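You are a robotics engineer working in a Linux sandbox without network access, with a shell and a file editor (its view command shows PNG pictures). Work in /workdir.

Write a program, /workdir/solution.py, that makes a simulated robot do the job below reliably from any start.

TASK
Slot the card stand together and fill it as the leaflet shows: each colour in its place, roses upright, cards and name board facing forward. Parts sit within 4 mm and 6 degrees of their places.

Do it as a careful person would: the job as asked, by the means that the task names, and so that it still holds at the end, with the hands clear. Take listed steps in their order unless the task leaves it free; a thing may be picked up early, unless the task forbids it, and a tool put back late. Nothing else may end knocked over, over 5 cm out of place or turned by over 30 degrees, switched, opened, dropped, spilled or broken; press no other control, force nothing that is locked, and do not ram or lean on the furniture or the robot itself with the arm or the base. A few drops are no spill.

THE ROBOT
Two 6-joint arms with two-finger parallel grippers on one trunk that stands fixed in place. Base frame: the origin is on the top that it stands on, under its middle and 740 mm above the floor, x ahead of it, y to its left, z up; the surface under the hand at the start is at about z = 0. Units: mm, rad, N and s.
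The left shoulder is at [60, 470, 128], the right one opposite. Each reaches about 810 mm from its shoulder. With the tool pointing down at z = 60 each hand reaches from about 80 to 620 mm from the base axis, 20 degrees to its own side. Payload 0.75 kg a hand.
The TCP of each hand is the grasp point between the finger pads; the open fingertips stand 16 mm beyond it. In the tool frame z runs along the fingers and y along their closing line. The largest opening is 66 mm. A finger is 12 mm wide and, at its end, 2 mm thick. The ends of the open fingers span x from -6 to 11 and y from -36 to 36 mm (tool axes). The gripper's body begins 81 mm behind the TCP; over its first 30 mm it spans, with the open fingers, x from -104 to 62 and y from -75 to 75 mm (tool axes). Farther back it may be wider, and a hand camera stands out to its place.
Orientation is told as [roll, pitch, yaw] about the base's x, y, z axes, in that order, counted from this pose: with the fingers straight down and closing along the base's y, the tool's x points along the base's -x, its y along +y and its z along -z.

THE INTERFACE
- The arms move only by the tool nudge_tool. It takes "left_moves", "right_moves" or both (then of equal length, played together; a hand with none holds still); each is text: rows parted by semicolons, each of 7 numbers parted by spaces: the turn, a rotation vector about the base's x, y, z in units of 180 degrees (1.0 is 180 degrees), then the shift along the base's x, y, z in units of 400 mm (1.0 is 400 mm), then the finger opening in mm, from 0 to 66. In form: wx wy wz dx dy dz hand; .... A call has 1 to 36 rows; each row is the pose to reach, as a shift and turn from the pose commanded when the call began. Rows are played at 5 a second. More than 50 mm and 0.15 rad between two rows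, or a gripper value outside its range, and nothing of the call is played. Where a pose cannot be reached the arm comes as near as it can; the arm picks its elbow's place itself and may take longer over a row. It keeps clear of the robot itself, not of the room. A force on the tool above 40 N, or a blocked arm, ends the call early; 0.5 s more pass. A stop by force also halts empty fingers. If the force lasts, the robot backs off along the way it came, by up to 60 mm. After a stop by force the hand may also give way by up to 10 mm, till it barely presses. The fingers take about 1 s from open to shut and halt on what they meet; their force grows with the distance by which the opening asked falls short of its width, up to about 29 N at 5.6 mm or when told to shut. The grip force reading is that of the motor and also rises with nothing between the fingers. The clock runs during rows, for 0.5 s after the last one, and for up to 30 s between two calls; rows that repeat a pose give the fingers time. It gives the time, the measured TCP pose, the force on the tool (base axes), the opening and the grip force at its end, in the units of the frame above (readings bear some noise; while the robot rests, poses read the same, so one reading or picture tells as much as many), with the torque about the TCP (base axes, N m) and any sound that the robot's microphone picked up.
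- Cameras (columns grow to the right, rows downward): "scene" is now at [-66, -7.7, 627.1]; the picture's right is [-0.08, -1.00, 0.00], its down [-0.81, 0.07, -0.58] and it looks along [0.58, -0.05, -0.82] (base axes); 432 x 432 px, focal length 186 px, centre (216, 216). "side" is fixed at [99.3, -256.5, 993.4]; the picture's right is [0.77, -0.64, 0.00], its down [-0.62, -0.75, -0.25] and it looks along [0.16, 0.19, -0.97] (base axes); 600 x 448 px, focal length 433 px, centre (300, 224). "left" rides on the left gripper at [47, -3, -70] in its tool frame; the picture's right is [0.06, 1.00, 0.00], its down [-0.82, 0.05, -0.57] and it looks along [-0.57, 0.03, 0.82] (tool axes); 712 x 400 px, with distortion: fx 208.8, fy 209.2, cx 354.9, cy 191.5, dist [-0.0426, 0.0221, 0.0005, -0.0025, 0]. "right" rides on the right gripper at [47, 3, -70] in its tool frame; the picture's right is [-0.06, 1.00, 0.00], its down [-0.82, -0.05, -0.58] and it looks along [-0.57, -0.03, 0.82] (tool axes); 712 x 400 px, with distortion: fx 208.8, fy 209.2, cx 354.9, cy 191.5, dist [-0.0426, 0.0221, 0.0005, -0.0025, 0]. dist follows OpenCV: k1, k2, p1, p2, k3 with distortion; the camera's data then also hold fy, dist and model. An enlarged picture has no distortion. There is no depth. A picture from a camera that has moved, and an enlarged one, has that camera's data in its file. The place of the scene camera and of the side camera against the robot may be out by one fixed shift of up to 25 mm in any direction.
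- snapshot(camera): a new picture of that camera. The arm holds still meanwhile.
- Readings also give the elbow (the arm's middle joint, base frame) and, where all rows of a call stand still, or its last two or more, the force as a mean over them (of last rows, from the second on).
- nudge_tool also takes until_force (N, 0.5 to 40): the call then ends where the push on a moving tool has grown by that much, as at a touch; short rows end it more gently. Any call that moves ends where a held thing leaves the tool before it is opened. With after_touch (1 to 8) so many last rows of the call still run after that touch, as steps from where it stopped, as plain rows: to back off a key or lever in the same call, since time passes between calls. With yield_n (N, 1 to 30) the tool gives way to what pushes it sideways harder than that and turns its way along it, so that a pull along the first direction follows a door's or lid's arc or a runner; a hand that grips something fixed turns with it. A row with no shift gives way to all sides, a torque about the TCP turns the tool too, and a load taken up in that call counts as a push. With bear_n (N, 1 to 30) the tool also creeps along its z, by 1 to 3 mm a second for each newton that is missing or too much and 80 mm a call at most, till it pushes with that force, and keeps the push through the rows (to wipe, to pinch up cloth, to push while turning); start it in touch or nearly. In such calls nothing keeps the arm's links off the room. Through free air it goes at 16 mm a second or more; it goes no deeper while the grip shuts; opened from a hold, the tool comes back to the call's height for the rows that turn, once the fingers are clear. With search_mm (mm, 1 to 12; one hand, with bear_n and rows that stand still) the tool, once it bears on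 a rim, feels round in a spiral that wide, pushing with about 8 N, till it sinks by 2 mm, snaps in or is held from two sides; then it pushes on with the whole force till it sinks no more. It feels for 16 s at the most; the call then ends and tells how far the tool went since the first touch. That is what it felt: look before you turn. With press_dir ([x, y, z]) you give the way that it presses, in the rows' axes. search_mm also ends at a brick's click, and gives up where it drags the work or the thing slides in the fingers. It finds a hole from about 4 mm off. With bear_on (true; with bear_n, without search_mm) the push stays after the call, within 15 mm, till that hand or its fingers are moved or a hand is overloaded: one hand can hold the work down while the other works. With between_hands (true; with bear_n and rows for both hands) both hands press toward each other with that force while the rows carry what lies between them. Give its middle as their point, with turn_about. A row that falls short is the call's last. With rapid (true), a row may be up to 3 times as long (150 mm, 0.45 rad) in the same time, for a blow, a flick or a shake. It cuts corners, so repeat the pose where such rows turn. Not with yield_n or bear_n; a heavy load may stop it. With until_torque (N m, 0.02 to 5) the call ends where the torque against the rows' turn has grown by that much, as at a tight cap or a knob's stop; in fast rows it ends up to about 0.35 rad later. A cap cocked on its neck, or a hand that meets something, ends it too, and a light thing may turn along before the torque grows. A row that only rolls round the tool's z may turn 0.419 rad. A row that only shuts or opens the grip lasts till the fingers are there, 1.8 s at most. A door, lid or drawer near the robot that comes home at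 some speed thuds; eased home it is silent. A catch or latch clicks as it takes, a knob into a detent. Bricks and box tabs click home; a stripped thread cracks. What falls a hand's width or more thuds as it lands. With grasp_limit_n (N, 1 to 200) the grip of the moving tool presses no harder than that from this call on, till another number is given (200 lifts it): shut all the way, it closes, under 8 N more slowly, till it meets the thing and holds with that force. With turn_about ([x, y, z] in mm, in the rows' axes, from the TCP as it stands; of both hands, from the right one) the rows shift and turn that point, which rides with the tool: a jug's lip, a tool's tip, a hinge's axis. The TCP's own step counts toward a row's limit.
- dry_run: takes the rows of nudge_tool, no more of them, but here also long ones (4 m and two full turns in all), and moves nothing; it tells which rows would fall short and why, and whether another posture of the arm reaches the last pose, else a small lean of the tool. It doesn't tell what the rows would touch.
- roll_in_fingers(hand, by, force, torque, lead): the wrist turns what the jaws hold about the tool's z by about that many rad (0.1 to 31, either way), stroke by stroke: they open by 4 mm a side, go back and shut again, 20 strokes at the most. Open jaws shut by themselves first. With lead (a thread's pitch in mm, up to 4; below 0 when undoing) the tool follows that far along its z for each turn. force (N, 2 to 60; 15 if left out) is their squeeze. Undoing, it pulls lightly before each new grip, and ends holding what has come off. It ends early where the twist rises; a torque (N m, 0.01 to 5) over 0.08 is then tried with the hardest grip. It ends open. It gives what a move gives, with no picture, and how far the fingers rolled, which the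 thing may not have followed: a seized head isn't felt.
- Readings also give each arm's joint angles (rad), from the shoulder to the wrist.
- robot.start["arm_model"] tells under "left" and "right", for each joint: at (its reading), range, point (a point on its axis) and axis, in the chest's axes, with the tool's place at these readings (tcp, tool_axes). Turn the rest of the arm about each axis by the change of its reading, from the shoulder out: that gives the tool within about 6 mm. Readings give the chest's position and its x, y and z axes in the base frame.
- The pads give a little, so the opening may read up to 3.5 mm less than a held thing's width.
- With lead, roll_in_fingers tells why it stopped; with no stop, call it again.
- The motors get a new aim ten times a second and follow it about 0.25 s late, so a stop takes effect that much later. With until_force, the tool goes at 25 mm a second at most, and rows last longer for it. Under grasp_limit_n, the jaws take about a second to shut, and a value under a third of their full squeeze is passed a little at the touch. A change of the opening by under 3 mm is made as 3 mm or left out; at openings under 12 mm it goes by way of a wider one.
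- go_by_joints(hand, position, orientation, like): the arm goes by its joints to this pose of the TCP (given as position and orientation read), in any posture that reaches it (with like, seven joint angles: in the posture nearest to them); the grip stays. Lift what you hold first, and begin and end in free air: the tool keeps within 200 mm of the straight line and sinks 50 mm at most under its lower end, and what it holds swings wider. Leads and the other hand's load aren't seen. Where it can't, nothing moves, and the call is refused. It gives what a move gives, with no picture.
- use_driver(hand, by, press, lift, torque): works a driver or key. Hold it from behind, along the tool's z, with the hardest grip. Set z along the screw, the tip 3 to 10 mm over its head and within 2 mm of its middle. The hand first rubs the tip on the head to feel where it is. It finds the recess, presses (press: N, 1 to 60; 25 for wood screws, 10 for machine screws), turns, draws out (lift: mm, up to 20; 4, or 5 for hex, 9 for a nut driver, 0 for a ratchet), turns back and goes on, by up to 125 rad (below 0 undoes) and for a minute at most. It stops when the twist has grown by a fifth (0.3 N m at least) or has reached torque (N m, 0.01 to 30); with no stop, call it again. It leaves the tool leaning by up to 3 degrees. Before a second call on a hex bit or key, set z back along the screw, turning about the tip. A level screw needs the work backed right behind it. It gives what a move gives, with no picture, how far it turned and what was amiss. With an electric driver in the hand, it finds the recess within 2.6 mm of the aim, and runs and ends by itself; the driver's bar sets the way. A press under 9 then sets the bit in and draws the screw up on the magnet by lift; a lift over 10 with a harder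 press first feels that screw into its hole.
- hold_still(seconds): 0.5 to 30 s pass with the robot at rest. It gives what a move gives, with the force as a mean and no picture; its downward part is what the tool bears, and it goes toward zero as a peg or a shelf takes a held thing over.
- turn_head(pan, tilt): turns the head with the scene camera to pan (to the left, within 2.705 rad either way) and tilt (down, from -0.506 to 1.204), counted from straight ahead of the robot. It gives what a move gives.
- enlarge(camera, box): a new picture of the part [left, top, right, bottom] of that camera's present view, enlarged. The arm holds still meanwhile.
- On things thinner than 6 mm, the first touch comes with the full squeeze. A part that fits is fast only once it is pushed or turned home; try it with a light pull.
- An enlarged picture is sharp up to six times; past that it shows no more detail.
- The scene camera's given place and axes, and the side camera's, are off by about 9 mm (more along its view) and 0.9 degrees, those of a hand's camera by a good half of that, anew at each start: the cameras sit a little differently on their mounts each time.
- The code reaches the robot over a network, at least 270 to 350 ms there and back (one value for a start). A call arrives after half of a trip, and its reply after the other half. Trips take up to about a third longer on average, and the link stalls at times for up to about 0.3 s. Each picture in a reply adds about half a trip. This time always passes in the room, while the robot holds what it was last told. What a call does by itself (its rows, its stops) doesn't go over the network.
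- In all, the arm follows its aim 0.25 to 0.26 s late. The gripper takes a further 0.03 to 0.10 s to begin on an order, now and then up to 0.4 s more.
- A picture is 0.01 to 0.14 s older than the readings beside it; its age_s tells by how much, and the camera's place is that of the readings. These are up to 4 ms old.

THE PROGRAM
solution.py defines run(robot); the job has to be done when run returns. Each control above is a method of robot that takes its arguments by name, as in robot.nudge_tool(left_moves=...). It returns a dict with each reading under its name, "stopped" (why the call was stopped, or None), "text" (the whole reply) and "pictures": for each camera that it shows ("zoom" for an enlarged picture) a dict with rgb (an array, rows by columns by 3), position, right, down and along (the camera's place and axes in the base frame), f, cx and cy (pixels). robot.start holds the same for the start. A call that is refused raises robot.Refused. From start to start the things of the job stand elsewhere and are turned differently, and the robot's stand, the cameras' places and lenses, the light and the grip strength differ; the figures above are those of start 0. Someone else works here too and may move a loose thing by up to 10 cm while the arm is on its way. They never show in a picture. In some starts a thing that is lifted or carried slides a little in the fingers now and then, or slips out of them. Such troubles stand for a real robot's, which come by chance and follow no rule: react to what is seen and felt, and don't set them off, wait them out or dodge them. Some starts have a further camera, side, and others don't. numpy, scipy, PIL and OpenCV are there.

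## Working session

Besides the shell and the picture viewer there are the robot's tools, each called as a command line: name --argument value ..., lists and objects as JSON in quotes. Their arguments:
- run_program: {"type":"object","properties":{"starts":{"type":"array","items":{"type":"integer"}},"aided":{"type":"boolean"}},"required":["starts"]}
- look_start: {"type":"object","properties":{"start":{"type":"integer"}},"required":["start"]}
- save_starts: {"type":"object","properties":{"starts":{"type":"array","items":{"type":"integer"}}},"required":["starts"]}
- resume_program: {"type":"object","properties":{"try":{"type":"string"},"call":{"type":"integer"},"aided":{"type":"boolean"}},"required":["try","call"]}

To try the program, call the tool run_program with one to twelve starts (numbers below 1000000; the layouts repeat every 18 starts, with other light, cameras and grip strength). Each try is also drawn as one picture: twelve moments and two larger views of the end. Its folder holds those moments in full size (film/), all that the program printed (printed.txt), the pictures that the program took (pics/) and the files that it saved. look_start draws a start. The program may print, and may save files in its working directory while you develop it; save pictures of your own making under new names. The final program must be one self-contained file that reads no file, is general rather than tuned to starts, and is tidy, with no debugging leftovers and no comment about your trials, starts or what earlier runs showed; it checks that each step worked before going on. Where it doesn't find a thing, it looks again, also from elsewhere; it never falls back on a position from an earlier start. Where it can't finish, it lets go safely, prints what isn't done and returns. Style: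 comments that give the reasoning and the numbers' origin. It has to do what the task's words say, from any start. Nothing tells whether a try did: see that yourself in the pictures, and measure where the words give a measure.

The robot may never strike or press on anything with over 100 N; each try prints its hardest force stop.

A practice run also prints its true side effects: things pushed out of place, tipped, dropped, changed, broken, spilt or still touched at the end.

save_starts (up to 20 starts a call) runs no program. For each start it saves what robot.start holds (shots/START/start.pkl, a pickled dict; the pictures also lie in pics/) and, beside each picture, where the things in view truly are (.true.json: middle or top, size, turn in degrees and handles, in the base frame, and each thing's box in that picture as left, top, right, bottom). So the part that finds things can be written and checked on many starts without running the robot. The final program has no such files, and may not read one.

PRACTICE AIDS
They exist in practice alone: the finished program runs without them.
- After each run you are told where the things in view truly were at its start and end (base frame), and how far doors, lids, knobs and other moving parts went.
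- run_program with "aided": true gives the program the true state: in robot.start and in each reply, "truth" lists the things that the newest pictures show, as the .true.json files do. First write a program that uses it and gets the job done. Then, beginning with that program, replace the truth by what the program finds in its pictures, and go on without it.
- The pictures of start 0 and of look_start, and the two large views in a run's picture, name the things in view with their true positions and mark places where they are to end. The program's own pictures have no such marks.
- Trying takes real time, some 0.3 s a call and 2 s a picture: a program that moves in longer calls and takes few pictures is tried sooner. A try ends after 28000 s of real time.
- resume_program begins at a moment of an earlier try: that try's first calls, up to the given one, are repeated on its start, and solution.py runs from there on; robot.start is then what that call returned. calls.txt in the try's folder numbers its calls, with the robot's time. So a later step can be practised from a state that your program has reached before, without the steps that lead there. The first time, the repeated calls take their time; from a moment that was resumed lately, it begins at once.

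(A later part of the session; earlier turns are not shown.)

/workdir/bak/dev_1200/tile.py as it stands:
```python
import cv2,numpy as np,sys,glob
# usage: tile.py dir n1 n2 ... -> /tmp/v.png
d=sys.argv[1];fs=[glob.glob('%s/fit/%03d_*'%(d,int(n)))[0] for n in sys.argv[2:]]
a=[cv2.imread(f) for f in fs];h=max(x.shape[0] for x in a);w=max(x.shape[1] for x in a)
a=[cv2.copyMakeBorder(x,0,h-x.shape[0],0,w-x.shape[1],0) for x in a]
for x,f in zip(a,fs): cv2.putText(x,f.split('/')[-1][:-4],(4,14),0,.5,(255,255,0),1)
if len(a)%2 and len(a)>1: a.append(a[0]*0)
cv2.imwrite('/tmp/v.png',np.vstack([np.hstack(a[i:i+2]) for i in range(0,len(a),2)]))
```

```bash
cd /workdir/runs/026_start85; grep -nE '^FOUND|=====|^SHOWN|SETBACK|STOPPED|CAUGHT|PLACED|CHECKP|TEXT|^left|^right' log.txt | cut -c1-230 | head -70
```

```text
1:CHECKPOINT 0 0 t 0 wall 0
52:left [ 0.64  0.32  0.11 -4.07  2.38 -0.3 ] [ 0.81 -0.13  0.39 -0.43 -0.27  0.16] [-5.94  2.16  2.15  0.12  0.03 -0.08]
90:right [-0.37  0.13 -0.04  2.03  1.07 -0.95] [-0.86 -2.53  0.51 -0.18 -0.29 -0.09] [3.49 0.74 2.11 0.2  0.09 0.46]
119:CHECKPOINT 39 0 t 81.3 wall 185
120:===== left panel l 0.6 20/62/-10 29.305430046
160:PLACED left panel attempts 1 [-0.06  0.3   0.4   0.03  0.15  0.02] (np.float64(0.7065334689976258), np.float64(231.6642857142857))
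161:CHECKPOINT 78 1 t 164.6 wall 268
162:===== right panel l 0.5 20/62/0 34.047281931
174:SETBACK Failed('the panel is not where it was')
175:CHECKPOINT 88 1 t 182.3 wall 288
204:===== right panel l 0.5 20/62/0 46.763004441
243:PLACED right panel attempts 1 [ 0.    0.21  0.53 -0.04  0.2  -0.02] (np.float64(0.7352999406058206), np.float64(252.54999999999998))
244:CHECKPOINT 145 2 t 297.2 wall 428
245:===== back rail r 2.4 -20/26/30 52.253986657
249:SETBACK Failed('the back rail is not where it was')
250:CHECKPOINT 149 2 t 305.9 wall 437
279:===== back rail r 2.4 20/26/-30 63.277542165
303:TEXT 189 right hand out of reach, approached as far as the arm can: row 2 (row 2: the arm is stretched; short by 4.0 mm and 0.0 rad)
304:STOPPED None [212.38  94.09 196.89  -8.33 152.1    4.  ] [ 0.2  1.4 -1.2] 4.7
305:SETBACK Stopped('a pose was out of reach')
306:CHECKPOINT 189 2 t 394.5 wall 532
329:===== back rail r 1.5 21/27/-27 74.665972888
360:PLACED back rail attempts 1 [ 0.07 -0.3   0.45 -0.37  0.11 -0.05] (np.float64(0.8523415977961433), np.float64(32.410714285714285))
361:CHECKPOINT 231 3 t 475.9 wall 654
362:===== front ledge r 0.0 0/21/0 79.323449117
397: CAUGHT front ledge 15
414: CAUGHT front ledge 7
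431: CAUGHT front ledge 7
443: CAUGHT front ledge 15
459: CAUGHT front ledge 7
471: CAUGHT front ledge 15
487: CAUGHT front ledge 7
499: CAUGHT front ledge 15
512: CAUGHT front ledge 15
524: CAUGHT front ledge 15
525:SETBACK Failed('the front ledge would not go in')
526:CHECKPOINT 382 3 t 656.9 wall 1028
548:===== front ledge r 0.0 -1/19/5 99.023024415
566: CAUGHT front ledge 15
578: CAUGHT front ledge 15
590: CAUGHT front ledge 15
602: CAUGHT front ledge 15
614: CAUGHT front ledge 15
626: CAUGHT front ledge 15
638: CAUGHT front ledge 15
650: CAUGHT front ledge 15
662: CAUGHT front ledge 15
674: CAUGHT front ledge 15
675:SETBACK Failed('the front ledge would not go in')
676:CHECKPOINT 514 3 t 830.0 wall 1399
698:===== front ledge r 0.0 -1/19/6 118.330620623
716: CAUGHT front ledge 15
728: CAUGHT front ledge 15
740: CAUGHT front ledge 15
752: CAUGHT front ledge 15
764: CAUGHT front ledge 15
776: CAUGHT front ledge 15
788: CAUGHT front ledge 15
800: CAUGHT front ledge 15
812: CAUGHT front ledge 15
824: CAUGHT front ledge 15
825:SETBACK Failed('the front ledge would not go in')
826:CHECKPOINT 646 3 t 1004.2 wall 1757
843:===== front ledge r 0.0 -1/19/6 135.926103433
861: CAUGHT front ledge 15
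873: CAUGHT front ledge 15
885: CAUGHT front ledge 15
897: CAUGHT front ledge 15
909: CAUGHT front ledge 15
921: CAUGHT front ledge 15
```

```bash
cd /workdir/runs/026_start86; grep -vE 'print|creep|  try' log.txt | cut -c1-250 | head -70
```

```text
CHECKPOINT 0 0 t 0 wall 0
 fit 1 fingers finger 0.73/12 finger 0.71/12
 fit 3 cal base 1.00/33 card b 0.79/69 panel  0.73/15 board  0.18/14 panel 0.87/26 panel 0.86/18 green 0.92/30 pink 0.91/28 purple 0.91/28 red 0.80/25 blue 0.15/24 yellow 0.41/23 name b 0.45/10 back r 0.17/11 ledge 0.97/29 ledge 1.00/29 finger 0.73/1
 fit 4 fingers finger 0.71/12 finger 0.73/12
 fit 6 cal base 1.00/52 card b 0.62/65 panel  0.95/40 board  0.33/9 panel 0.93/38 panel 0.90/55 green 0.97/24 pink 0.95/25 purple 0.97/24 red 0.95/22 blue 0.21/24 yellow 0.02/23 name b 0.51/9 back r 0.00/9 ledge 1.00/4 ledge 0.64/14 ledge 1.00/5 fing
 fit 7 fingers finger 0.73/12 finger 0.65/12
 fit 9 cal base 0.97/71 board  0.17/3 name b 0.31/7 back r 0.23/10 ledge 0.96/33 ledge 0.83/23 ledge 0.99/23 finger 0.70/13 finger 0.66/21
left [-5.62  0.1  -0.75  1.42 -2.17 -0.31] [ 2.19  1.69 -0.37  0.03  0.38 -1.4 ] [ 6.14 -6.47 15.74 -0.22 -0.48  0.16]
 fit 10 fingers finger 0.70/11 finger 0.70/11
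 fit 12 cal base 0.03/40 card b 0.25/19 panel  0.00/20 board  0.09/15 panel 0.05/10 panel 0.62/10 green 0.00/11 pink 0.09/11 purple 0.00/2 red 0.41/11 blue 0.14/9 yellow 0.38/11 name b 0.18/33 back r 0.42/36 ledge 0.02/91 ledge 0.05/72 ledge 0.02/88 
 fit 14 cal base 0.05/41 card b 0.18/19 panel  0.00/20 board  0.12/15 panel 0.05/10 panel 0.43/10 green 0.09/11 pink 0.12/13 purple 0.00/2 red 0.40/11 blue 0.08/9 yellow 0.40/10 name b 0.32/33 back r 0.25/36 ledge 0.01/86 ledge 0.05/73 ledge 0.01/90 
 fit 16 cal base 0.06/39 card b 0.15/19 panel  0.00/20 board  0.53/10 panel 0.00/10 panel 0.21/9 green 0.00/11 pink 0.09/11 purple 0.67/1 red 0.49/11 blue 0.10/9 yellow 0.38/11 name b 0.36/31 back r 0.29/34 ledge 0.01/86 ledge 0.03/58 ledge 0.01/93 f
 fit 17 fingers finger 0.70/11 finger 0.70/11
 fit 19 cal base 0.09/42 card b 0.08/24 panel  0.00/13 board  0.35/14 panel 0.47/7 panel 0.52/6 green 0.26/9 pink 0.31/10 purple 0.67/2 red 0.80/10 blue 0.22/9 yellow 0.33/9 name b 0.47/25 back r 0.26/23 ledge 0.05/83 ledge 0.03/63 ledge 0.04/94 fing
 fit 21 cal base 0.12/42 card b 0.08/23 panel  0.00/13 board  0.33/14 panel 0.47/7 panel 0.52/6 green 0.15/9 pink 0.24/10 purple 0.33/2 red 0.70/10 blue 0.33/9 yellow 0.44/9 name b 0.43/25 back r 0.26/23 ledge 0.05/83 ledge 0.03/64 ledge 0.04/95 fing
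 fit 23 cal base 0.15/46 card b 0.21/28 panel  0.00/12 board  0.16/22 panel 0.00/7 panel 0.42/6 green 0.08/9 pink 0.09/11 purple 0.67/2 red 0.90/10 blue 0.25/8 yellow 0.44/9 name b 0.17/29 back r 0.24/24 ledge 0.04/83 ledge 0.05/62 ledge 0.04/94 fing
 fit 24 fingers finger 0.65/11 finger 0.70/11
 fit 26 cal base 0.04/69 card b 0.17/24 panel  0.00/7 board  0.31/13 panel 0.42/10 green 0.14/11 pink 0.12/13 purple 0.12/13 red 0.67/9 blue 0.14/9 yellow 0.42/10 name b 0.07/15 back r 0.12/12 finger 0.65/20 finger 0.68/20
 fit 28 cal base 0.03/70 card b 0.17/24 panel  0.00/7 board  0.41/14 panel 0.46/10 green 0.17/9 pink 0.12/13 purple 0.12/13 red 0.67/9 blue 0.14/9 yellow 0.42/10 name b 0.15/14 back r 0.02/12 finger 0.65/20 finger 0.68/20
 fit 30 cal base 0.04/69 card b 0.17/24 panel  0.13/7 board  0.34/13 panel 0.42/10 green 0.14/11 pink 0.12/13 purple 0.12/13 red 0.74/9 blue 0.14/9 yellow 0.42/10 name b 0.12/15 back r 0.21/12 finger 0.65/20 finger 0.68/20
 fit 31 fingers finger 0.70/11 finger 0.70/11
 fit 33 cal base 0.17/47 card b 0.20/29 panel  0.00/12 board  0.20/19 panel 0.00/7 panel 0.52/6 green 0.09/11 pink 0.15/11 purple 0.33/2 red 0.80/10 blue 0.00/8 yellow 0.44/9 name b 0.15/27 back r 0.34/25 ledge 0.03/83 ledge 0.04/62 ledge 0.03/95 fin
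 fit 35 cal base 0.07/54 card b 0.15/31 panel  0.16/16 board  0.16/28 panel 0.00/7 panel 0.35/6 green 0.09/11 pink 0.07/13 purple 1.00/1 red 0.80/10 blue 0.12/8 yellow 0.44/9 name b 0.21/32 back r 0.31/25 ledge 0.01/85 ledge 0.07/62 ledge 0.01/96 fin
 fit 37 cal base 0.14/48 card b 0.07/28 panel  0.00/13 board  0.36/15 panel 0.38/7 panel 0.46/6 green 0.21/10 pink 0.57/11 purple 0.18/4 red 0.10/10 blue 0.00/8 yellow 0.12/8 name b 0.43/25 back r 0.39/23 ledge 0.08/84 ledge 0.02/62 ledge 0.07/95 fin
 fit 38 fingers finger 0.60/11 finger 0.70/11
 fit 40 cal base 0.16/68 card b 0.18/22 panel  0.18/11 board  0.19/31 panel 0.32/8 panel 0.69/8 green 0.67/9 pink 0.00/9 purple 0.30/10 red 0.67/9 blue 0.12/8 yellow 0.57/7 name b 0.26/35 back r 0.13/26 ledge 0.45/83 ledge 0.08/79 ledge 0.47/83 finge
 fit 42 cal base 0.18/67 card b 0.23/22 panel  0.36/11 board  0.25/31 panel 0.21/8 panel 0.47/8 green 0.56/9 pink 0.11/9 purple 0.30/10 red 0.67/9 blue 0.00/8 yellow 0.57/7 name b 0.23/33 back r 0.10/24 ledge 0.47/83 ledge 0.12/81 ledge 0.47/83 finge
 fit 44 cal base 0.11/68 card b 0.19/21 panel  0.45/11 board  0.17/31 panel 0.32/8 panel 0.69/8 green 0.67/9 pink 0.11/9 purple 0.20/10 red 0.56/9 blue 0.12/8 yellow 0.57/7 name b 0.35/34 back r 0.09/25 ledge 0.51/83 ledge 0.07/80 ledge 0.51/83 finge
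 fit 45 fingers finger 0.64/11 finger 0.70/11
 fit 47 cal base 0.02/74 card b 0.31/27 panel  0.26/7 board  0.37/14 panel 0.62/8 green 0.06/9 pink 0.00/13 purple 0.12/13 red 0.52/9 blue 0.19/9 yellow 0.42/10 name b 0.07/14 back r 0.12/12 finger 0.65/20 finger 0.68/20
 fit 49 cal base 0.03/74 card b 0.34/26 panel  0.15/6 board  0.23/13 panel 0.40/9 green 0.00/10 pink 0.05/13 purple 0.12/13 red 0.61/9 blue 0.19/9 yellow 0.42/10 name b 0.15/15 back r 0.21/12 finger 0.65/20 finger 0.68/20
 fit 51 cal base 0.02/71 card b 0.20/24 panel  0.00/6 board  0.33/10 panel 0.45/9 green 0.00/12 pink 0.12/13 purple 0.09/13 red 0.56/9 blue 0.19/9 yellow 0.35/10 name b 0.07/15 back r 0.23/12 finger 0.65/20 finger 0.68/20
right [ 1.87 -0.34 -0.26 -6.92 -0.77 -3.55] [-0.13 -0.07  0.77  0.02 -0.2   0.47] [-3.51 -0.06  0.68 -0.02 -0.74 -0.07]
SETBACK Failed("the right hand's camera does not show what it should")
CHECKPOINT 69 0 t 190.2 wall 346
 fit 52 fingers finger 0.73/12 finger 0.69/12
 fit 54 cal base 0.99/43 card b 0.74/70 panel  0.77/13 board  0.29/14 panel 0.86/25 panel 0.91/16 green 0.98/30 pink 0.97/28 purple 0.89/34 red 0.84/23 blue 0.09/24 yellow 0.06/30 name b 0.25/10 back r 0.26/10 ledge 0.94/24 ledge 0.98/24 finger 0.73/
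 fit 55 fingers finger 0.73/12 finger 0.73/12
 fit 57 cal base 1.00/52 card b 0.63/65 panel  0.95/40 board  0.22/9 panel 0.91/39 panel 0.90/55 green 0.97/24 pink 0.94/25 purple 0.96/24 red 0.95/22 blue 0.22/24 yellow 0.03/22 name b 0.33/9 back r 0.13/9 ledge 1.00/4 ledge 0.93/14 ledge 1.00/4 fin
 fit 58 fingers finger 0.73/12 finger 0.69/12
 fit 60 cal base 1.00/71 board  0.17/3 name b 0.23/6 back r 0.25/9 ledge 1.00/30 ledge 1.00/22 ledge 1.00/30 finger 0.72/15 finger 0.66/21
left [-5.61  0.05 -0.66  1.44 -2.22 -0.34] [ 1.99  2.09 -0.32  0.03  0.35 -1.4 ] [ 6.19 -6.46 15.74 -0.21 -0.51  0.16]
 fit 61 fingers finger 0.68/11 finger 0.70/11
 fit 63 cal base 0.06/41 card b 0.32/17 panel  0.00/20 board  0.17/15 panel 0.14/10 panel 0.48/10 green 0.05/11 pink 0.00/13 purple 0.50/1 red 0.50/11 blue 0.28/9 yellow 0.38/11 name b 0.26/33 back r 0.26/36 ledge 0.01/63 ledge 0.04/73 ledge 0.01/101
 fit 65 cal base 0.06/38 card b 0.33/18 panel  0.00/20 board  0.27/7 panel 0.29/10 panel 0.74/9 green 0.16/11 pink 0.29/11 purple 0.75/2 red 0.35/10 blue 0.14/9 yellow 0.22/11 name b 0.25/28 back r 0.25/34 ledge 0.04/70 ledge 0.05/63 ledge 0.03/91 fi
 fit 67 cal base 0.05/42 card b 0.22/18 panel  0.00/20 board  0.27/16 panel 0.14/10 panel 0.52/10 green 0.14/11 pink 0.00/13 purple 0.50/1 red 0.44/11 blue 0.24/9 yellow 0.40/10 name b 0.14/33 back r 0.51/37 ledge 0.00/61 ledge 0.06/73 ledge 0.00/101
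 fit 68 fingers finger 0.70/11 finger 0.70/11
 fit 70 cal base 0.08/46 card b 0.15/27 panel  0.08/12 board  0.22/23 panel 0.00/7 panel 0.33/6 green 0.07/10 pink 0.09/11 purple 0.33/2 red 0.90/10 blue 0.25/8 yellow 0.40/10 name b 0.11/29 back r 0.18/24 ledge 0.03/94 ledge 0.05/62 ledge 0.03/94 fi
 fit 72 cal base 0.07/45 card b 0.22/27 panel  0.08/12 board  0.21/22 panel 0.00/7 panel 0.33/6 green 0.07/10 pink 0.09/11 purple 0.00/2 red 0.80/10 blue 0.25/8 yellow 0.40/10 name b 0.14/29 back r 0.24/24 ledge 0.02/95 ledge 0.05/62 ledge 0.02/95 fi
 fit 74 cal base 0.08/46 card b 0.15/27 panel  0.08/12 board  0.24/23 panel 0.00/7 panel 0.33/6 green 0.07/10 pink 0.09/11 purple 0.33/2 red 0.90/10 blue 0.25/8 yellow 0.40/10 name b 0.11/29 back r 0.09/24 ledge 0.03/94 ledge 0.04/62 ledge 0.02/94 fi
 fit 75 fingers finger 0.65/11 finger 0.70/11
 fit 77 cal base 0.04/70 card b 0.20/26 panel  0.13/7 board  0.28/14 panel 0.36/9 green 0.00/9 pink 0.20/13 purple 0.00/13 red 0.67/9 blue 0.08/9 yellow 0.42/10 name b 0.11/13 back r 0.15/12 finger 0.65/20 finger 0.68/20
 fit 79 cal base 0.02/73 card b 0.20/24 panel  0.00/9 board  0.20/14 panel 0.43/0 panel 0.45/10 green 0.10/10 pink 0.15/13 purple 0.12/13 red 0.46/9 blue 0.08/9 yellow 0.42/10 name b 0.05/13 back r 0.21/12 finger 0.65/20 finger 0.68/20
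 fit 81 cal base 0.02/71 card b 0.18/24 panel  0.11/9 board  0.31/14 panel 0.33/1 panel 0.26/10 green 0.00/11 pink 0.15/13 purple 0.05/13 red 0.45/9 blue 0.08/9 yellow 0.35/10 name b 0.09/13 back r 0.27/12 finger 0.65/19 finger 0.68/20
 fit 82 fingers finger 0.70/11 finger 0.70/11
 fit 84 cal base 0.09/53 card b 0.17/30 panel  0.04/16 board  0.23/25 panel 0.00/7 panel 0.42/6 green 0.07/11 pink 0.21/11 red 0.80/10 blue 0.00/7 yellow 0.44/9 name b 0.12/30 back r 0.24/24 ledge 0.03/94 ledge 0.04/62 ledge 0.03/94 finger 0.70/24 fi
 fit 86 cal base 0.09/47 card b 0.22/30 panel  0.00/15 board  0.14/23 panel 0.00/7 panel 0.36/6 green 0.07/11 pink 0.07/11 red 0.70/10 blue 0.00/7 yellow 0.57/9 name b 0.09/29 back r 0.28/24 ledge 0.01/94 ledge 0.06/62 ledge 0.01/94 finger 0.70/24 fi
 fit 88 cal base 0.09/53 card b 0.17/30 panel  0.04/16 board  0.22/24 panel 0.00/7 panel 0.42/6 green 0.07/11 pink 0.21/11 red 0.70/10 blue 0.00/7 yellow 0.44/9 name b 0.12/29 back r 0.29/24 ledge 0.03/94 ledge 0.04/62 ledge 0.03/94 finger 0.70/24 fi
 fit 89 fingers finger 0.62/11 finger 0.70/11
 fit 91 cal base 0.21/65 card b 0.19/19 panel  0.64/11 board  0.05/32 panel 0.59/8 panel 0.12/8 green 0.33/9 pink 0.00/9 purple 0.00/10 red 0.33/9 blue 0.00/7 yellow 0.12/8 name b 0.32/36 back r 0.18/30 ledge 0.29/83 ledge 0.04/79 ledge 0.31/83 finge
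 fit 93 cal base 0.16/66 card b 0.28/20 panel  0.27/11 board  0.35/32 panel 0.21/8 panel 0.50/8 green 0.44/9 pink 0.56/9 purple 0.40/10 red 0.33/9 blue 0.12/8 yellow 0.29/7 name b 0.25/36 back r 0.15/29 ledge 0.21/83 ledge 0.04/67 ledge 0.24/83 finge
 fit 95 cal base 0.17/67 card b 0.12/20 panel  0.27/11 board  0.34/32 panel 0.21/8 panel 0.59/8 green 0.33/9 pink 0.33/9 purple 0.40/10 red 0.33/9 blue 0.12/8 yellow 0.29/7 name b 0.24/37 back r 0.18/28 ledge 0.20/83 ledge 0.01/70 ledge 0.19/83 finge
 fit 96 fingers finger 0.62/11 finger 0.70/11
 fit 98 cal base 0.03/74 card b 0.25/26 panel  0.00/6 board  0.29/13 panel 0.57/9 green 0.06/10 pink 0.17/13 purple 0.05/13 red 0.43/9 blue 0.19/9 yellow 0.21/10 name b 0.14/15 back r 0.29/12 finger 0.64/20 finger 0.54/20
 fit 100 cal base 0.04/74 card b 0.25/24 panel  0.13/7 board  0.28/14 panel 0.55/9 green 0.00/10 pink 0.05/13 purple 0.00/13 red 0.58/9 blue 0.27/9 yellow 0.35/10 name b 0.11/13 back r 0.21/12 finger 0.64/20 finger 0.54/20
 fit 102 cal base 0.02/74 card b 0.24/24 panel  0.21/6 board  0.20/11 panel 0.46/9 green 0.06/10 pink 0.17/13 purple 0.05/13 red 0.50/9 blue 0.16/9 yellow 0.28/10 name b 0.11/16 back r 0.31/12 finger 0.64/20 finger 0.54/20
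right [ 1.63 -0.36 -0.28 -6.72 -0.83 -4.26] [-0.13 -0.06  0.81  0.02 -0.21  0.41] [-3.4  -0.06  0.67 -0.02 -0.8  -0.08]
SETBACK Failed("the right hand's camera does not show what it should")
CHECKPOINT 133 0 t 346.1 wall 565
 fit 103 fingers finger 0.73/12 finger 0.69/12
```

```bash
cd /workdir; cat dev/tile.py; python3 dev/tile.py 026_start86:2,3,5,6,8,9,11,12; ls runs/026_start86; ls runs/026_start86/pics | head -30
```

```text
import cv2,numpy as np,sys,glob
# usage: tile.py run:n1,n2 run:n3 ... -> /tmp/v.png (3 columns)
a=[]
for arg in sys.argv[1:]:
    d,ns=arg.split(':')
    for n in ns.split(','):
        f=glob.glob('/workdir/runs/%s/fit/%03d_*'%(d,int(n)))[0];x=cv2.imread(f);s=min(560/x.shape[1],330/x.shape[0]);x=cv2.resize(x,None,fx=s,fy=s,interpolation=cv2.INTER_AREA)
        x=cv2.copyMakeBorder(x,0,330-x.shape[0],0,560-x.shape[1],0);cv2.putText(x,f.split('/')[-1][:-4],(4,14),0,.5,(255,255,0),1);a.append(x)
while len(a)>3 and len(a)%3: a.append(a[0]*0)
cv2.imwrite('/tmp/v.png',np.vstack([np.hstack(a[i:i+3]) for i in range(0,len(a),3)]))
calls.txt
film
film.png
fit
log.txt
pics
printed.txt
solution.py
state
000_left.json
000_left.png
000_right.json
000_right.png
000_scene.json
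000_scene.png
000_side.json
000_side.png
005_zoom.json
005_zoom.png
006_zoom.json
006_zoom.png
007_zoom.json
007_zoom.png
008_zoom.json
008_zoom.png
009_zoom.json
009_zoom.png
011_zoom.json
011_zoom.png
014_zoom.json
014_zoom.png
015_zoom.json
015_zoom.png
019_zoom.json
019_zoom.png
020_zoom.json
020_zoom.png
027_zoom.json
027_zoom.png
```

View /tmp/v.png

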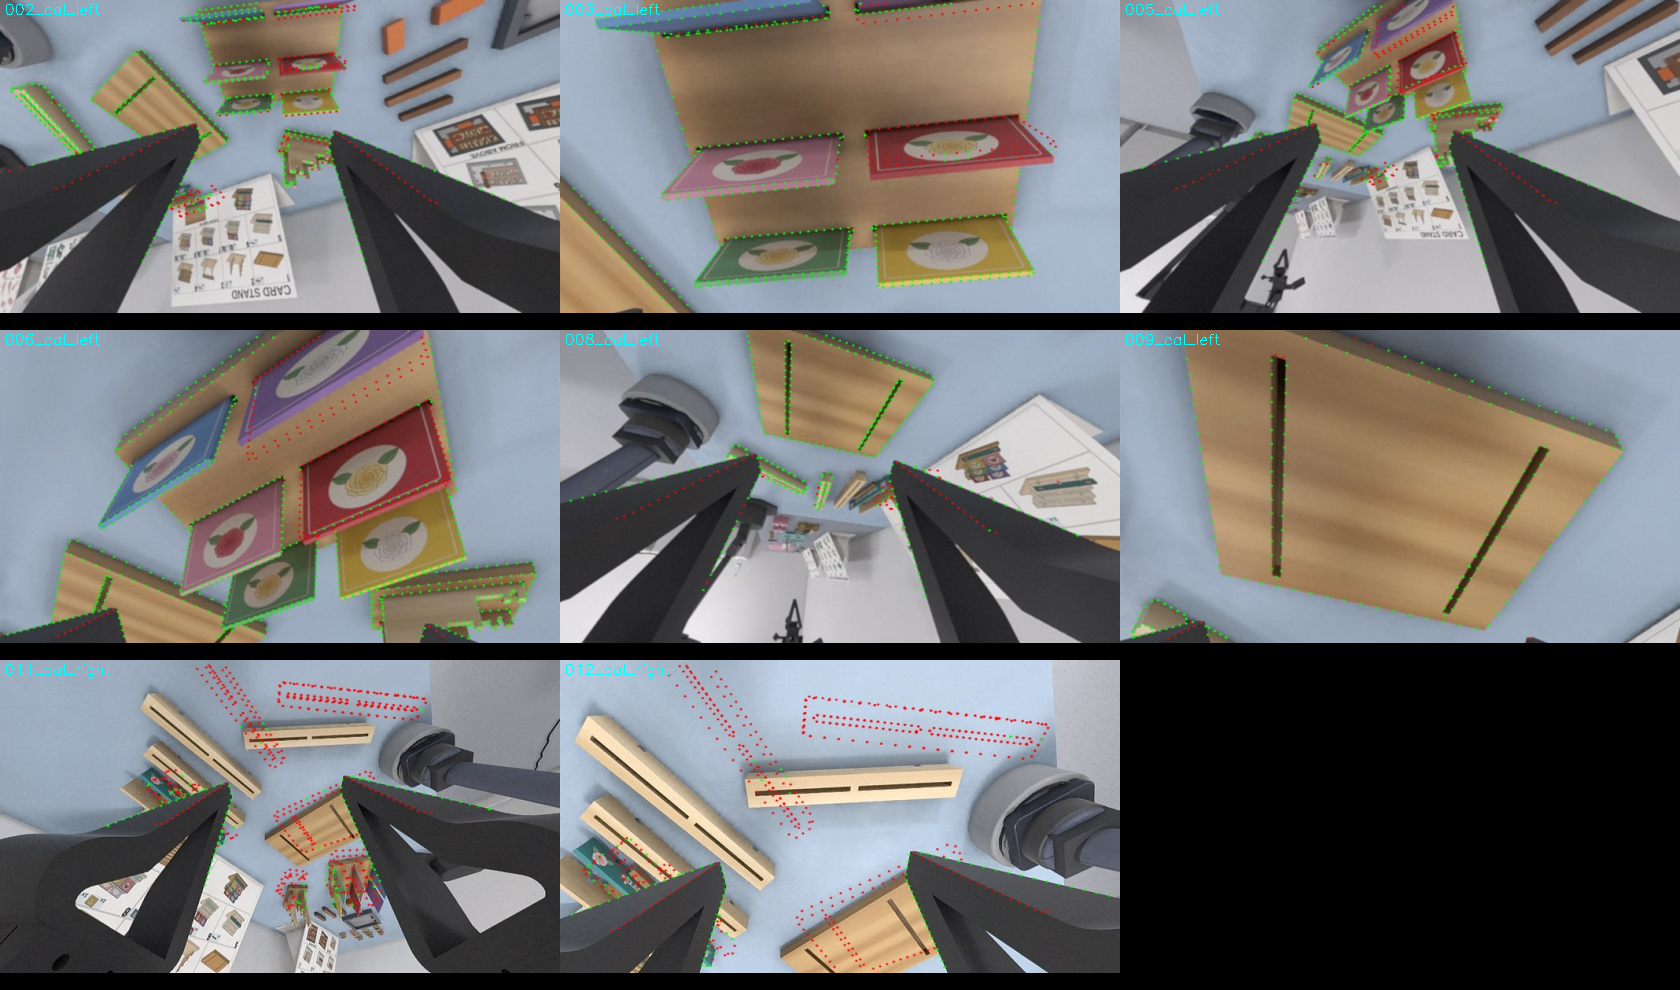

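```bash
cd /workdir; cat dev/dbg2.py; cat dev/t23.py; cat dev/run.sh; cat dev/p6_find.py
```

```text
def load(k):
    s=pickle.load(open('/workdir/shots/%d/start.pkl'%k,'rb'));th={}
    for f in glob.glob('/workdir/shots/%d/pics/*.true.json'%k):
        j=json.load(open(f));j=j if isinstance(j,list) else j['things']
        for t in j: th[t['name'],tuple(t['centre'])]=t
    s['truth']=list(th.values());return s
class Fake:
    def __init__(s,k): s.start=load(k)
def tile(ims,cols,out):
    h=max(i.shape[0] for i in ims);w=max(i.shape[1] for i in ims);rows=-(-len(ims)//cols);W=np.zeros((rows*h,cols*w,3),'u1')
    for k,i in enumerate(ims): W[k//cols*h:k//cols*h+i.shape[0],k%cols*w:k%cols*w+i.shape[1]]=i
    cv2.imwrite(out,W)
import glob,json
def survey(k):
    out,tr,w=pickle.load(open('/workdir/data/survey%d.pkl'%k,'rb'));th={}
    for t in (tr or [])+sum([o[1] or [] for o in out],[]): th[t['name'],tuple(t['centre'])]=t
    return [o[0] for o in out],list(th.values())
_load=load
def load(k):
    s=_load(k);s['truth']=survey(k)[1];return s

def leaf_truth(k):
    for f in glob.glob('/workdir/shots/%d/pics/*.true.json'%k):
        for t in json.load(open(f))['things']:
            if t['name']=='card stand leaflet': return flat(t['centre'][0],t['centre'][1],t['yaw']*DEG)@pose((0,-96.5,0))
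def found_job(k):
    j=Job(Fake(k));W,names=pickle.load(open('/workdir/data/found%d.pkl'%k,'rb'))
    for x,w in zip(list(j.kit.roots),W): x.local=w
    for x,n in zip(j.kit.cards,names): x.name=n;x.colour=np.array(CARD_COLOURS[n],float);j.model.turn_round(x)
    for a in j.arms: a.wanted=a.angles=parked(a);a.set_links(a.angles)
    j.planner.mark_neighbours();j.seats=seats_of(j.kit);return j
def pic(run,n):
    j=json.load(open('/workdir/runs/%s/pics/%03d_zoom.json'%(run,n)));j['rgb']=cv2.imread('/workdir/runs/%s/pics/%03d_zoom.png'%(run,n))[...,::-1].copy();return j
def cp(run,n): return unpickle(glob.glob('/workdir/runs/%s/state/%03d_*'%(run,n))[0])
def view_of(j,p):
    c=min(j.cell.lenses,key=lambda c:np.linalg.norm(c.world[:3,3]-p['position']));return View(p,c,j.cell.gains[c])
class Replay:
    """Serves a run's recorded pictures in order; the arms go where they are told."""
    def __init__(s,run,job,first=0):
        s.run,s.job,s.n,s.t=run,job,0,0
        s.files=[n for n in sorted(int(os.path.basename(f).split('_')[0]) for f in glob.glob('/workdir/runs/%s/pics/*_zoom.json'%run)) if n>=first]
    def enlarge(s,camera,box): return {'pictures':{'zoom':pic(s.run,s.files.pop(0))}}
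    def nudge_tool(s,**k):
        out={'stopped':None,'text':''}
        for a in s.job.arms:
            t=chain_poses(a.shoulder,a.wanted)[-1]
            out[a.name+'_position']=t[:3,3];out[a.name+'_orientation']=Rotation.from_matrix(t[:3,:3]@DOWN).as_euler('xyz');out[a.name+'_width']=max(a.opening,3);out[a.name+'_force']=[0,0,0]
        return out
def replay(run,n=0,first=0):
    j=cp(run,n);j.cell.robot=Replay(run,j,first);return j
def say(*a): pass
for run in sys.argv[1:]:
  j=replay(run);j.search();j.planner.mark_neighbours()
  bodies=[b for b in j.kit.things if b is not j.kit.leaflet]
  for arm in j.arms:
    for k in range(3):
        j.fit_fingers(arm)
        views=[j.cell.picture(arm.camera) for _ in range(2)]
        st=j.model.state();w=arm.hand.world
        if k==1: j.model.loosen(arm.hand,spread(8,2.5))
        q=j.model.fit(views,bodies+arm.fingers);m=matching(q,bodies)
        if k==1:
            print(run,arm.name,arm.angles,round(m,2),tw(inv(w)@arm.hand.world));j.model.restore(st)
        if k==2: print('      third',round(m,2),tw(inv(w)@arm.hand.world))
#!/bin/bash
# usage: dev/run.sh script.py args  -> runs script with all parts prepended (cwd /tmp/w)
s=$(realpath $1); shift; cd /workdir; mkdir -p /tmp/w
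cat dev/p[0-9]_*.py dev/h_dev.py dev/dbg2.py $s > /tmp/_t_$$.py; cd /tmp/w; OMP_NUM_THREADS=1 OPENBLAS_NUM_THREADS=1 python3 /tmp/_t_$$.py "$@"; rm /tmp/_t_$$.py


# ----------------------------------------------------------------------------
# Finding things: a coarse search of the table by colour, then the fit to edges
# ----------------------------------------------------------------------------

GRID = 4.0      # mm between the places that are tried
YAW_STEP = 4    # degrees; leaves the end of a ledge 4 mm off at most
WORKPLACE = ((-60, 660), (-560, 480))   # what either hand can reach
UNSEEN = 0.4    # the likeness of what is hidden
WOODS = (PALE_WOOD, DARK_WOOD)


def unlike(rgb, colour):
    """How far pixels are from a colour as it looks anywhere between shade and full light."""
    shades = tones(rgb)
    return np.sqrt(np.min([((shades - tones(np.array(colour) * light)) ** 2).sum(-1)
                           for light in (0.45, 0.65, 1.0)], axis=0))


def likeness(image, colours):
    """0 to 1: the odds that a pixel shows one of these colours, not the table, paper or something else."""
    rivals = [colour for colour in (tuple(TABLE), PAPER) if colour not in colours]
    # From light to light, a colour scatters by about 0.05 on this scale.
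    odds, others = (np.exp(-(np.min([unlike(image, colour) for colour in palette], axis=0) / 0.09) ** 2 / 2)
                    for palette in (colours, rivals))
    return (odds / (odds + others + 0.08)).astype(np.float32)


def covered(view, pieces):
    """The pixels of a view that show these pieces."""
    mask = np.zeros(view.image.shape[:2], np.uint8)
    for piece in apply(inv(view.camera.world), pieces):
        if piece[:, 2].min() > 10:
            cv2.fillConvexPoly(mask, cv2.convexHull(view.project(piece).round().astype(np.int32)), 1)
    return mask > 0


def probes(bodies, random):
    """In the frame of the first body: points inside each, and pairs of points just beside the
    foot and the top of them all. From any side, one of each pair is seen past the bodies."""
    inside, corners = [], []
    for body in bodies:
        local, sizes = inv(bodies[0].world) @ body.world, np.ptp(body.shape.plain, axis=1).prod(1)
        pieces = random.choice(body.shape.plain, 12 + 36 // len(bodies), p=sizes / sizes.sum())
        inside.append(apply(local, np.einsum("nk,nkd->nd", random.dirichlet([0.3] * 8, len(pieces)), pieces)))
        corners.extend(apply(local, body.shape.plain))
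    low, high = np.min(corners, (0, 1)), np.max(corners, (0, 1))
    # Until the camera's height is known, things may look 6 % larger than they are.
    margin = (5 + 0.03 * (high - low)) * [1, 1, 0]
    low, high = low - margin, high + margin
    beside = []
    for axis, end in itertools.product((0, 1), (low, high)):
        for share in (0.1, 0.37, 0.63, 0.9) if high[1 - axis] - low[1 - axis] > 60 else (0.35, 0.65):
            point = np.where(np.arange(2) == axis, end[:2], (low + share * (high - low))[:2])
            if not (bodies[0].shape is LEAFLET and axis == 1 and end is high):      # it hides what is behind it
                beside.append([(*point, low[2]), (*point, high[2])])
    return inside, np.array(beside)


def likely_poses(views, bodies, palettes, known, yaws, count):
    """The places and turns on the table at which a group of bodies, with a palette of colours
    for each, best suits some pictures. The known pieces hide what lies behind them."""
    pad = 60    # cells; the leaflet's probes reach furthest from the origin
    xs, ys = (np.arange(low - pad * GRID, high + pad * GRID, GRID) for low, high in
              WORKPLACE)
    table = np.stack([*np.meshgrid(xs, ys, indexing="ij"), np.zeros((len(xs), len(ys)))], -1)
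    hidden = [covered(view, known) for view in views]

    @functools.cache
    def maps(palette):
        return [np.where(mask, np.float32(np.nan), likeness(view.image, palette)) for view, mask in zip(views, hidden)]

    @functools.cache
    def level(palette, height):
        seen = np.array([cv2.remap(image, view.pixels(table + UP * height).astype(np.float32), None,
                                   cv2.INTER_LINEAR, borderValue=np.nan) for view, image in zip(views, maps(palette))])
        return ((np.nansum(seen, 0) + 0.01 * UNSEEN) / (np.isfinite(seen).sum(0) + 0.01)).astype(np.float32)

    def under(palette, point):
        i, j = np.round(point[:2] / GRID).astype(int) + pad
        return level(palette, round(point[2] / 8) * 8)[i:len(xs) - 2 * pad + i, j:len(ys) - 2 * pad + j]

    inside, beside = probes(bodies, np.random.default_rng(0))
    bare = (tuple(TABLE),)
    peaks = []
    for yaw in np.arange(*yaws, YAW_STEP) * DEG:
        turned = flat(0, 0, yaw)
        score = sum(under(palette, point) for palette, points in zip(palettes, inside)
                    for point in apply(turned, points)) / sum(map(len, inside))
        score += 0.6 * sum(np.maximum(under(bare, foot), under(bare, top))
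                           for foot, top in apply(turned, beside)) / len(beside)
        tops = np.argwhere(score >= cv2.dilate(score, np.ones((7, 7))))
        tops = tops[np.argsort(-score[tuple(tops.T)])[:count]]
        peaks += [(score[i, j], xs[i + pad], ys[j + pad], yaw) for i, j in tops]
    found = []
    for _, x, y, yaw in sorted(peaks, reverse=True):
        if len(found) < count and all(np.hypot(x - other[0], y - other[1]) > 20 or np.cos(yaw - other[2]) < 0.95
                                      for other in found):
            found.append((x, y, yaw))
    return found


def resting_poses(model, views, part, fixed, centre, reach, count):
    """The poses within reach of a point that best explain patches of a part's colour which the model
    does not. Many guesses, each laid on top of the fixed pieces, climb at random toward better ones."""
    random, shape, stride = model.random, part.shape, 3
    gains, depths = [], []
    for view in views:
        seen = view.image[::stride, ::stride]
        depth, colour = model.trace(view, view.rays(np.argwhere(seen[..., 0] >= 0)[:, ::-1] * stride), shading=0)
        colour = colour.reshape(seen.shape)
        gain = np.clip((np.minimum(unlike(seen, colour), 0.2) - unlike(seen, part.colour)) / 0.1, -1, 1)
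        gains.append(np.pad(gain * (colour != BLACK).any(-1), 1))
        depths.append(np.pad(depth.reshape(gain.shape), 1))
    heights = np.zeros((600, 600), np.float32)      # in cells of 3 mm round the robot
    for piece in sorted(fixed, key=lambda piece: piece[:, 2].max()):
        cv2.fillConvexPoly(heights, cv2.convexHull((piece[:, :2] / 3 + 300).astype(np.int32)), piece[:, 2].max())
    points = random.uniform(shape.low, shape.high, (400, 3))
    points = points[(shape.distance(points) < 0) & ((shape is not CARD) | (from_rose(points) > ROSE_RADIUS))][:90]
    outline = np.r_[points, shape.corners[shape.distance(shape.corners) < 3]] - shape.middle
    size = shape.high - shape.low

    def judged(turns, places):
        lying = outline @ np.swapaxes(turns, 1, 2) + places[:, None] * [1, 1, 0]
        cells = np.clip(lying[..., :2] / 3 + 300, 0, 599).astype(int)
        rise = (heights[cells[..., 1], cells[..., 0]] - lying[..., 2]).max(1)
        places, lying = np.c_[places[:, :2], rise], lying[:, :len(points)] + rise[:, None, None] * UP
        # Things come to rest low down, and near where they fell.
        scores = -rise / 250 - 0.1 * (np.linalg.norm((places - centre)[:, :2], axis=1) / reach) ** 2
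        for view, gain, depth in zip(views, gains, depths):
            local = apply(inv(view.camera.world), lying)
            column, row = np.clip(view.project(local) / stride + 1.5, 0, np.array(gain.shape[::-1]) - 1).astype(int).T
            shown = (gain[row, column] * (local[..., 2].T < depth[row, column] + 2)).mean(0)
            sight = np.einsum("nij,ni->nj", turns, unit(view.camera.world[:3, 3] - places))
            scores += shown * (abs(sight) @ (size.min() / size)) / len(views)      # by the area that it shows
        return scores, turns, places

    square = Rotation.from_euler("z", random.uniform(0, 7, (6000, 1))) * Rotation.create_group("O")[np.arange(6000) % 24]
    crowd = judged(np.r_[square.as_matrix(), np.tile(ANY_TURNS, (4, 1, 1))], centre + random.uniform(-reach, reach, (8000, 3)))
    scores, turns, places = (column[np.argsort(-crowd[0])[:400]] for column in crowd)
    for step in np.geomspace(1, 0.08, 60):
        # Half of the steps leave a part that lies flat as it lies.
        twists = random.normal(size=(400, 3)) * np.where(random.random((400, 1)) < 0.5, UP, 0.6) * 0.5 * step
        trial = judged(Rotation.from_rotvec(twists).as_matrix() @ turns, places + random.normal(size=(400, 3)) * 20 * step)
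        better = trial[0] > scores
        for old, new in zip((scores, turns, places), trial):
            old[better] = new[better]
    found = []
    for guess in poses_about(shape.middle, turns, places)[np.argsort(-scores)]:
        corners = apply(guess, shape.corners)
        if len(found) < count and all(np.linalg.norm(corners[:, None] - apply(other, shape.corners), axis=2).min(1).mean() > 8
                                      for other in found):
            found.append(guess)
    say('  resting', np.sort(scores)[::-1][:200:25])  #DEV
    return found


AWAY = pose((0, 0, -9000))      # where a thing is kept in the model until it is found
CARD_PALETTE = tuple(CARD_COLOURS.values())


def is_away(body):
    return body.world[2, 3] < -999


def matching(quality, bodies, unseen=3):
    """The share of these bodies' edges that a fit has found, counting some more as missed so that a
    glimpse proves little. Right fits give 0.7 to 1, wrong ones under 0.55."""
    shares, counts = np.array([quality[body] for body in bodies]).T
    return shares @ counts / (counts.sum() + unseen)


class Finder:
    """The things of the job, and the search for those that stand on the table."""

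    def __init__(self, cell):
        self.cell, self.model, self.things = cell, cell.model, []
        self.base = self.add(Frame("base", None, AWAY, BASE, DARK_WOOD))
        blocks = [self.add(Frame(name + " block", None, AWAY, shape, DARK_WOOD)) for name, shape in
                  (("card", CARD_BLOCK), ("panel", PANEL_BLOCK), ("board", BOARD_BLOCK))]
        self.panels = [self.add(Part("panel", blocks[1], pose((x, 0, 5)), PANEL_KIND, PALE_WOOD)) for x in (-22, 22)]
        self.cards = [self.add(Part("card", blocks[0], pose((x, y, 5)), CARD_KIND, BLACK))
                      for x in (-54, 54) for y in (-60, 0, 60)]
        self.board = self.add(Part("name board", blocks[2], pose((0, -21, 5)), BOARD_KIND, TEAL))
        self.rail = self.add(Part("back rail", blocks[2], pose((0, 21, 5)), RAIL_KIND, PALE_WOOD))
        self.ledges = [self.add(Part("ledge", None, AWAY, LEDGE_KIND, PALE_WOOD)) for _ in range(3)]
        self.leaflet = self.add(Frame("leaflet", None, AWAY, LEAFLET, PAPER))

    def add(self, frame):
        self.things.append(frame)
        return self.model.add(frame, frame.kind.play if frame.parent else spread(0, 0))

    @property
    def roots(self):
        """What stands on the table itself. The plainest to see come first: they correct
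        the camera's pose and account for clutter."""
        return [thing for thing in self.things if thing.parent is None and not thing.fallen]

    def group(self, root):
        """A thing and all that rests on it."""
        return [body for body in self.things if root in body.chain()]

    def palette(self, body):
        if body in self.cards:
            return CARD_PALETTE
        return WOODS if tuple(body.colour) in WOODS else (tuple(body.colour),)

    def locate(self, root, views, doubtful=()):
        """Search the workplace for a thing that stands on the table; tells whether it was found.
        Doubtful parts may be missing from it."""
        model, bodies = self.model, self.group(root)
        lost = model.state()
        known = np.concatenate([apply(body.world, body.shape.solid) for body in model.frames
                                if body.shape is not None and body not in bodies and not is_away(body)])
        unread = is_away(root) and root.shape is CARD_BLOCK
        if root is self.leaflet:
            yaws = (-130, -50)      # it faces the robot
        elif not is_away(root):
            yaws = yaw_of(root.world) / DEG + np.array([-80, 81])   # its front is to stay its front
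        else:
            yaws = (0, 180) if root.shape in (BASE, LEDGE, CARD_BLOCK) else (0, 360)
        guesses = likely_poses(views, bodies, [self.palette(body) for body in bodies], known, yaws, 14)
        if not is_away(root):
            guesses.insert(0, (*root.world[:2, 3], yaw_of(root.world)))
        best = (0.0, lost)
        for rank, guess in enumerate(guesses):
            model.restore(lost)
            model.reset(root, None, flat(*guess), spread((60, 60, 0), (0, 0, 3)))
            # The place found holds against the cameras, whose own poses may be far more in doubt.
            seeing = [view for view in views if view.inside(view.pixels(root.corners)).any()]
            for view in seeing:
                model.covariance = model.foreseen(view, [root], 40)
            if unread and seeing:
                # The edges are told by their colours, and the colours are read between the edges.
                guessed = model.state()
                self.read_colours(seeing)
                model.fit(seeing, bodies)
                self.read_colours(seeing)
                model.restore(guessed)
            quality = model.fit(seeing, bodies)
            share = max(matching(quality, bodies),
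                        matching(quality, [body for body in bodies if body is root or body not in doubtful]) - 0.1)
            say('  try', root.name, np.round(guess[:2]), int(guess[2] / DEG), '->', tw(root.world)[[0, 1, 5]], round(share, 2))  #DEV
            best = max(best, (share, model.state()), key=lambda item: item[0])
            if best[0] > (0.7 if rank > 4 else 0.9):
                break
        model.restore(best[1] if best[0] > 0.6 else lost)
        if unread and best[0] > 0.6:
            self.read_colours(views)
        return best[0] > 0.6

    def seen_colours(self, view, body, points):
        """Which of these points of a body's faces a view shows, and the colours there."""
        local = apply(inv(view.camera.world) @ body.world, points)
        pixels = view.project(local)
        shown = view.inside(pixels) & (self.model.trace(view, view.rays(pixels))[0] > local[:, 2] - 0.5)
        return points[shown], view.colours(pixels[:, None])[shown, 0]

    def read_colours(self, views):
        """Give each card its colour, by the band along its top; there is one of each."""
        band = np.mgrid[-40:41:10, -1.5:2:3, 80:89:4].reshape(3, -1).T
        costs = []
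        for card in self.cards:
            seen = np.concatenate([self.seen_colours(view, card, band)[1] for view in views])
            costs.append([np.minimum(unlike(seen, colour), 0.3).sum() / (len(seen) + 1) for colour in CARD_PALETTE])
        for card, index in zip(self.cards, linear_sum_assignment(costs)[1]):
            card.name, card.colour = list(CARD_COLOURS)[index], np.array(CARD_PALETTE[index], float)

    def whites(self, view, part, points):
        """How squarely a view sees the back (above 0) or the front of a part, which of
        these points of that face it shows, and which of those are white."""
        facing = unit(apply(inv(part.world), view.camera.world[:3, 3]))[1]
        points, seen = self.seen_colours(view, part, points.reshape(3, -1).T + (0, np.sign(facing) * part.shape.high[1], 0))
        return facing * (abs(facing) > 0.25 and len(seen) >= 30), points, unlike(seen, PAPER) < unlike(seen, part.colour)

    def read_print(self, view, part):
        """Above 0 if this view shows that a card or the board has its print on the side that
        counts as its front, below 0 if it is on the other; the more, the clearer. Backs are plain."""
        facing, _, white = self.whites(view, part, np.mgrid[-20:21:4, 0:1, 36:66:4] if part in self.cards
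                                       else np.mgrid[-60:61:2, 0:1, 13:24:2])
        if facing: say('   print', part.name, round(facing, 2), len(white), white.mean().round(2))  #DEV
        return facing and (-facing if white.mean() > 0.25 else facing)

    def read_rose(self, view, card):
        """The more, the better a view agrees with a card's rose being on its front and upright."""
        facing, points, white = self.whites(view, card, np.mgrid[-40:41:4, 0:1, 5:86:4])
        expected = (from_rose(points) < ROSE_RADIUS) & (facing < 0)
        return abs(facing) * (3 * (white & expected).sum() - 6 * (white & ~expected).sum() - expected.sum() / 2) / (len(white) + 1)

    def orient(self, views, part):
        """Fit a fallen part each way round and keep the way that suits its edges and its print best.
        Gives the share of its edges that are found."""
        def trial(by):
            self.model.turn_round(part, by)
            shares.append(self.model.fit(views, [part])[part][0])
            reader = self.read_rose if part in self.cards else self.read_print if part is self.board else None
            bonus = np.mean([reader(view, part) for view in views]) if reader else 0
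            say('   orient', tw(by)[3:], round(shares[-1], 2), round(bonus, 2))  #DEV
            return shares[-1] + bonus

        shares = []
        self.model.best_of(functools.partial(trial, by) for by in part.shape.symmetries)
        return max(shares)
```

save_starts --starts '[86]'

```text
shots/86: start.pkl, pics/000_scene.true.json, pics/000_right.true.json, pics/000_left.true.json, pics/000_side.true.json
```

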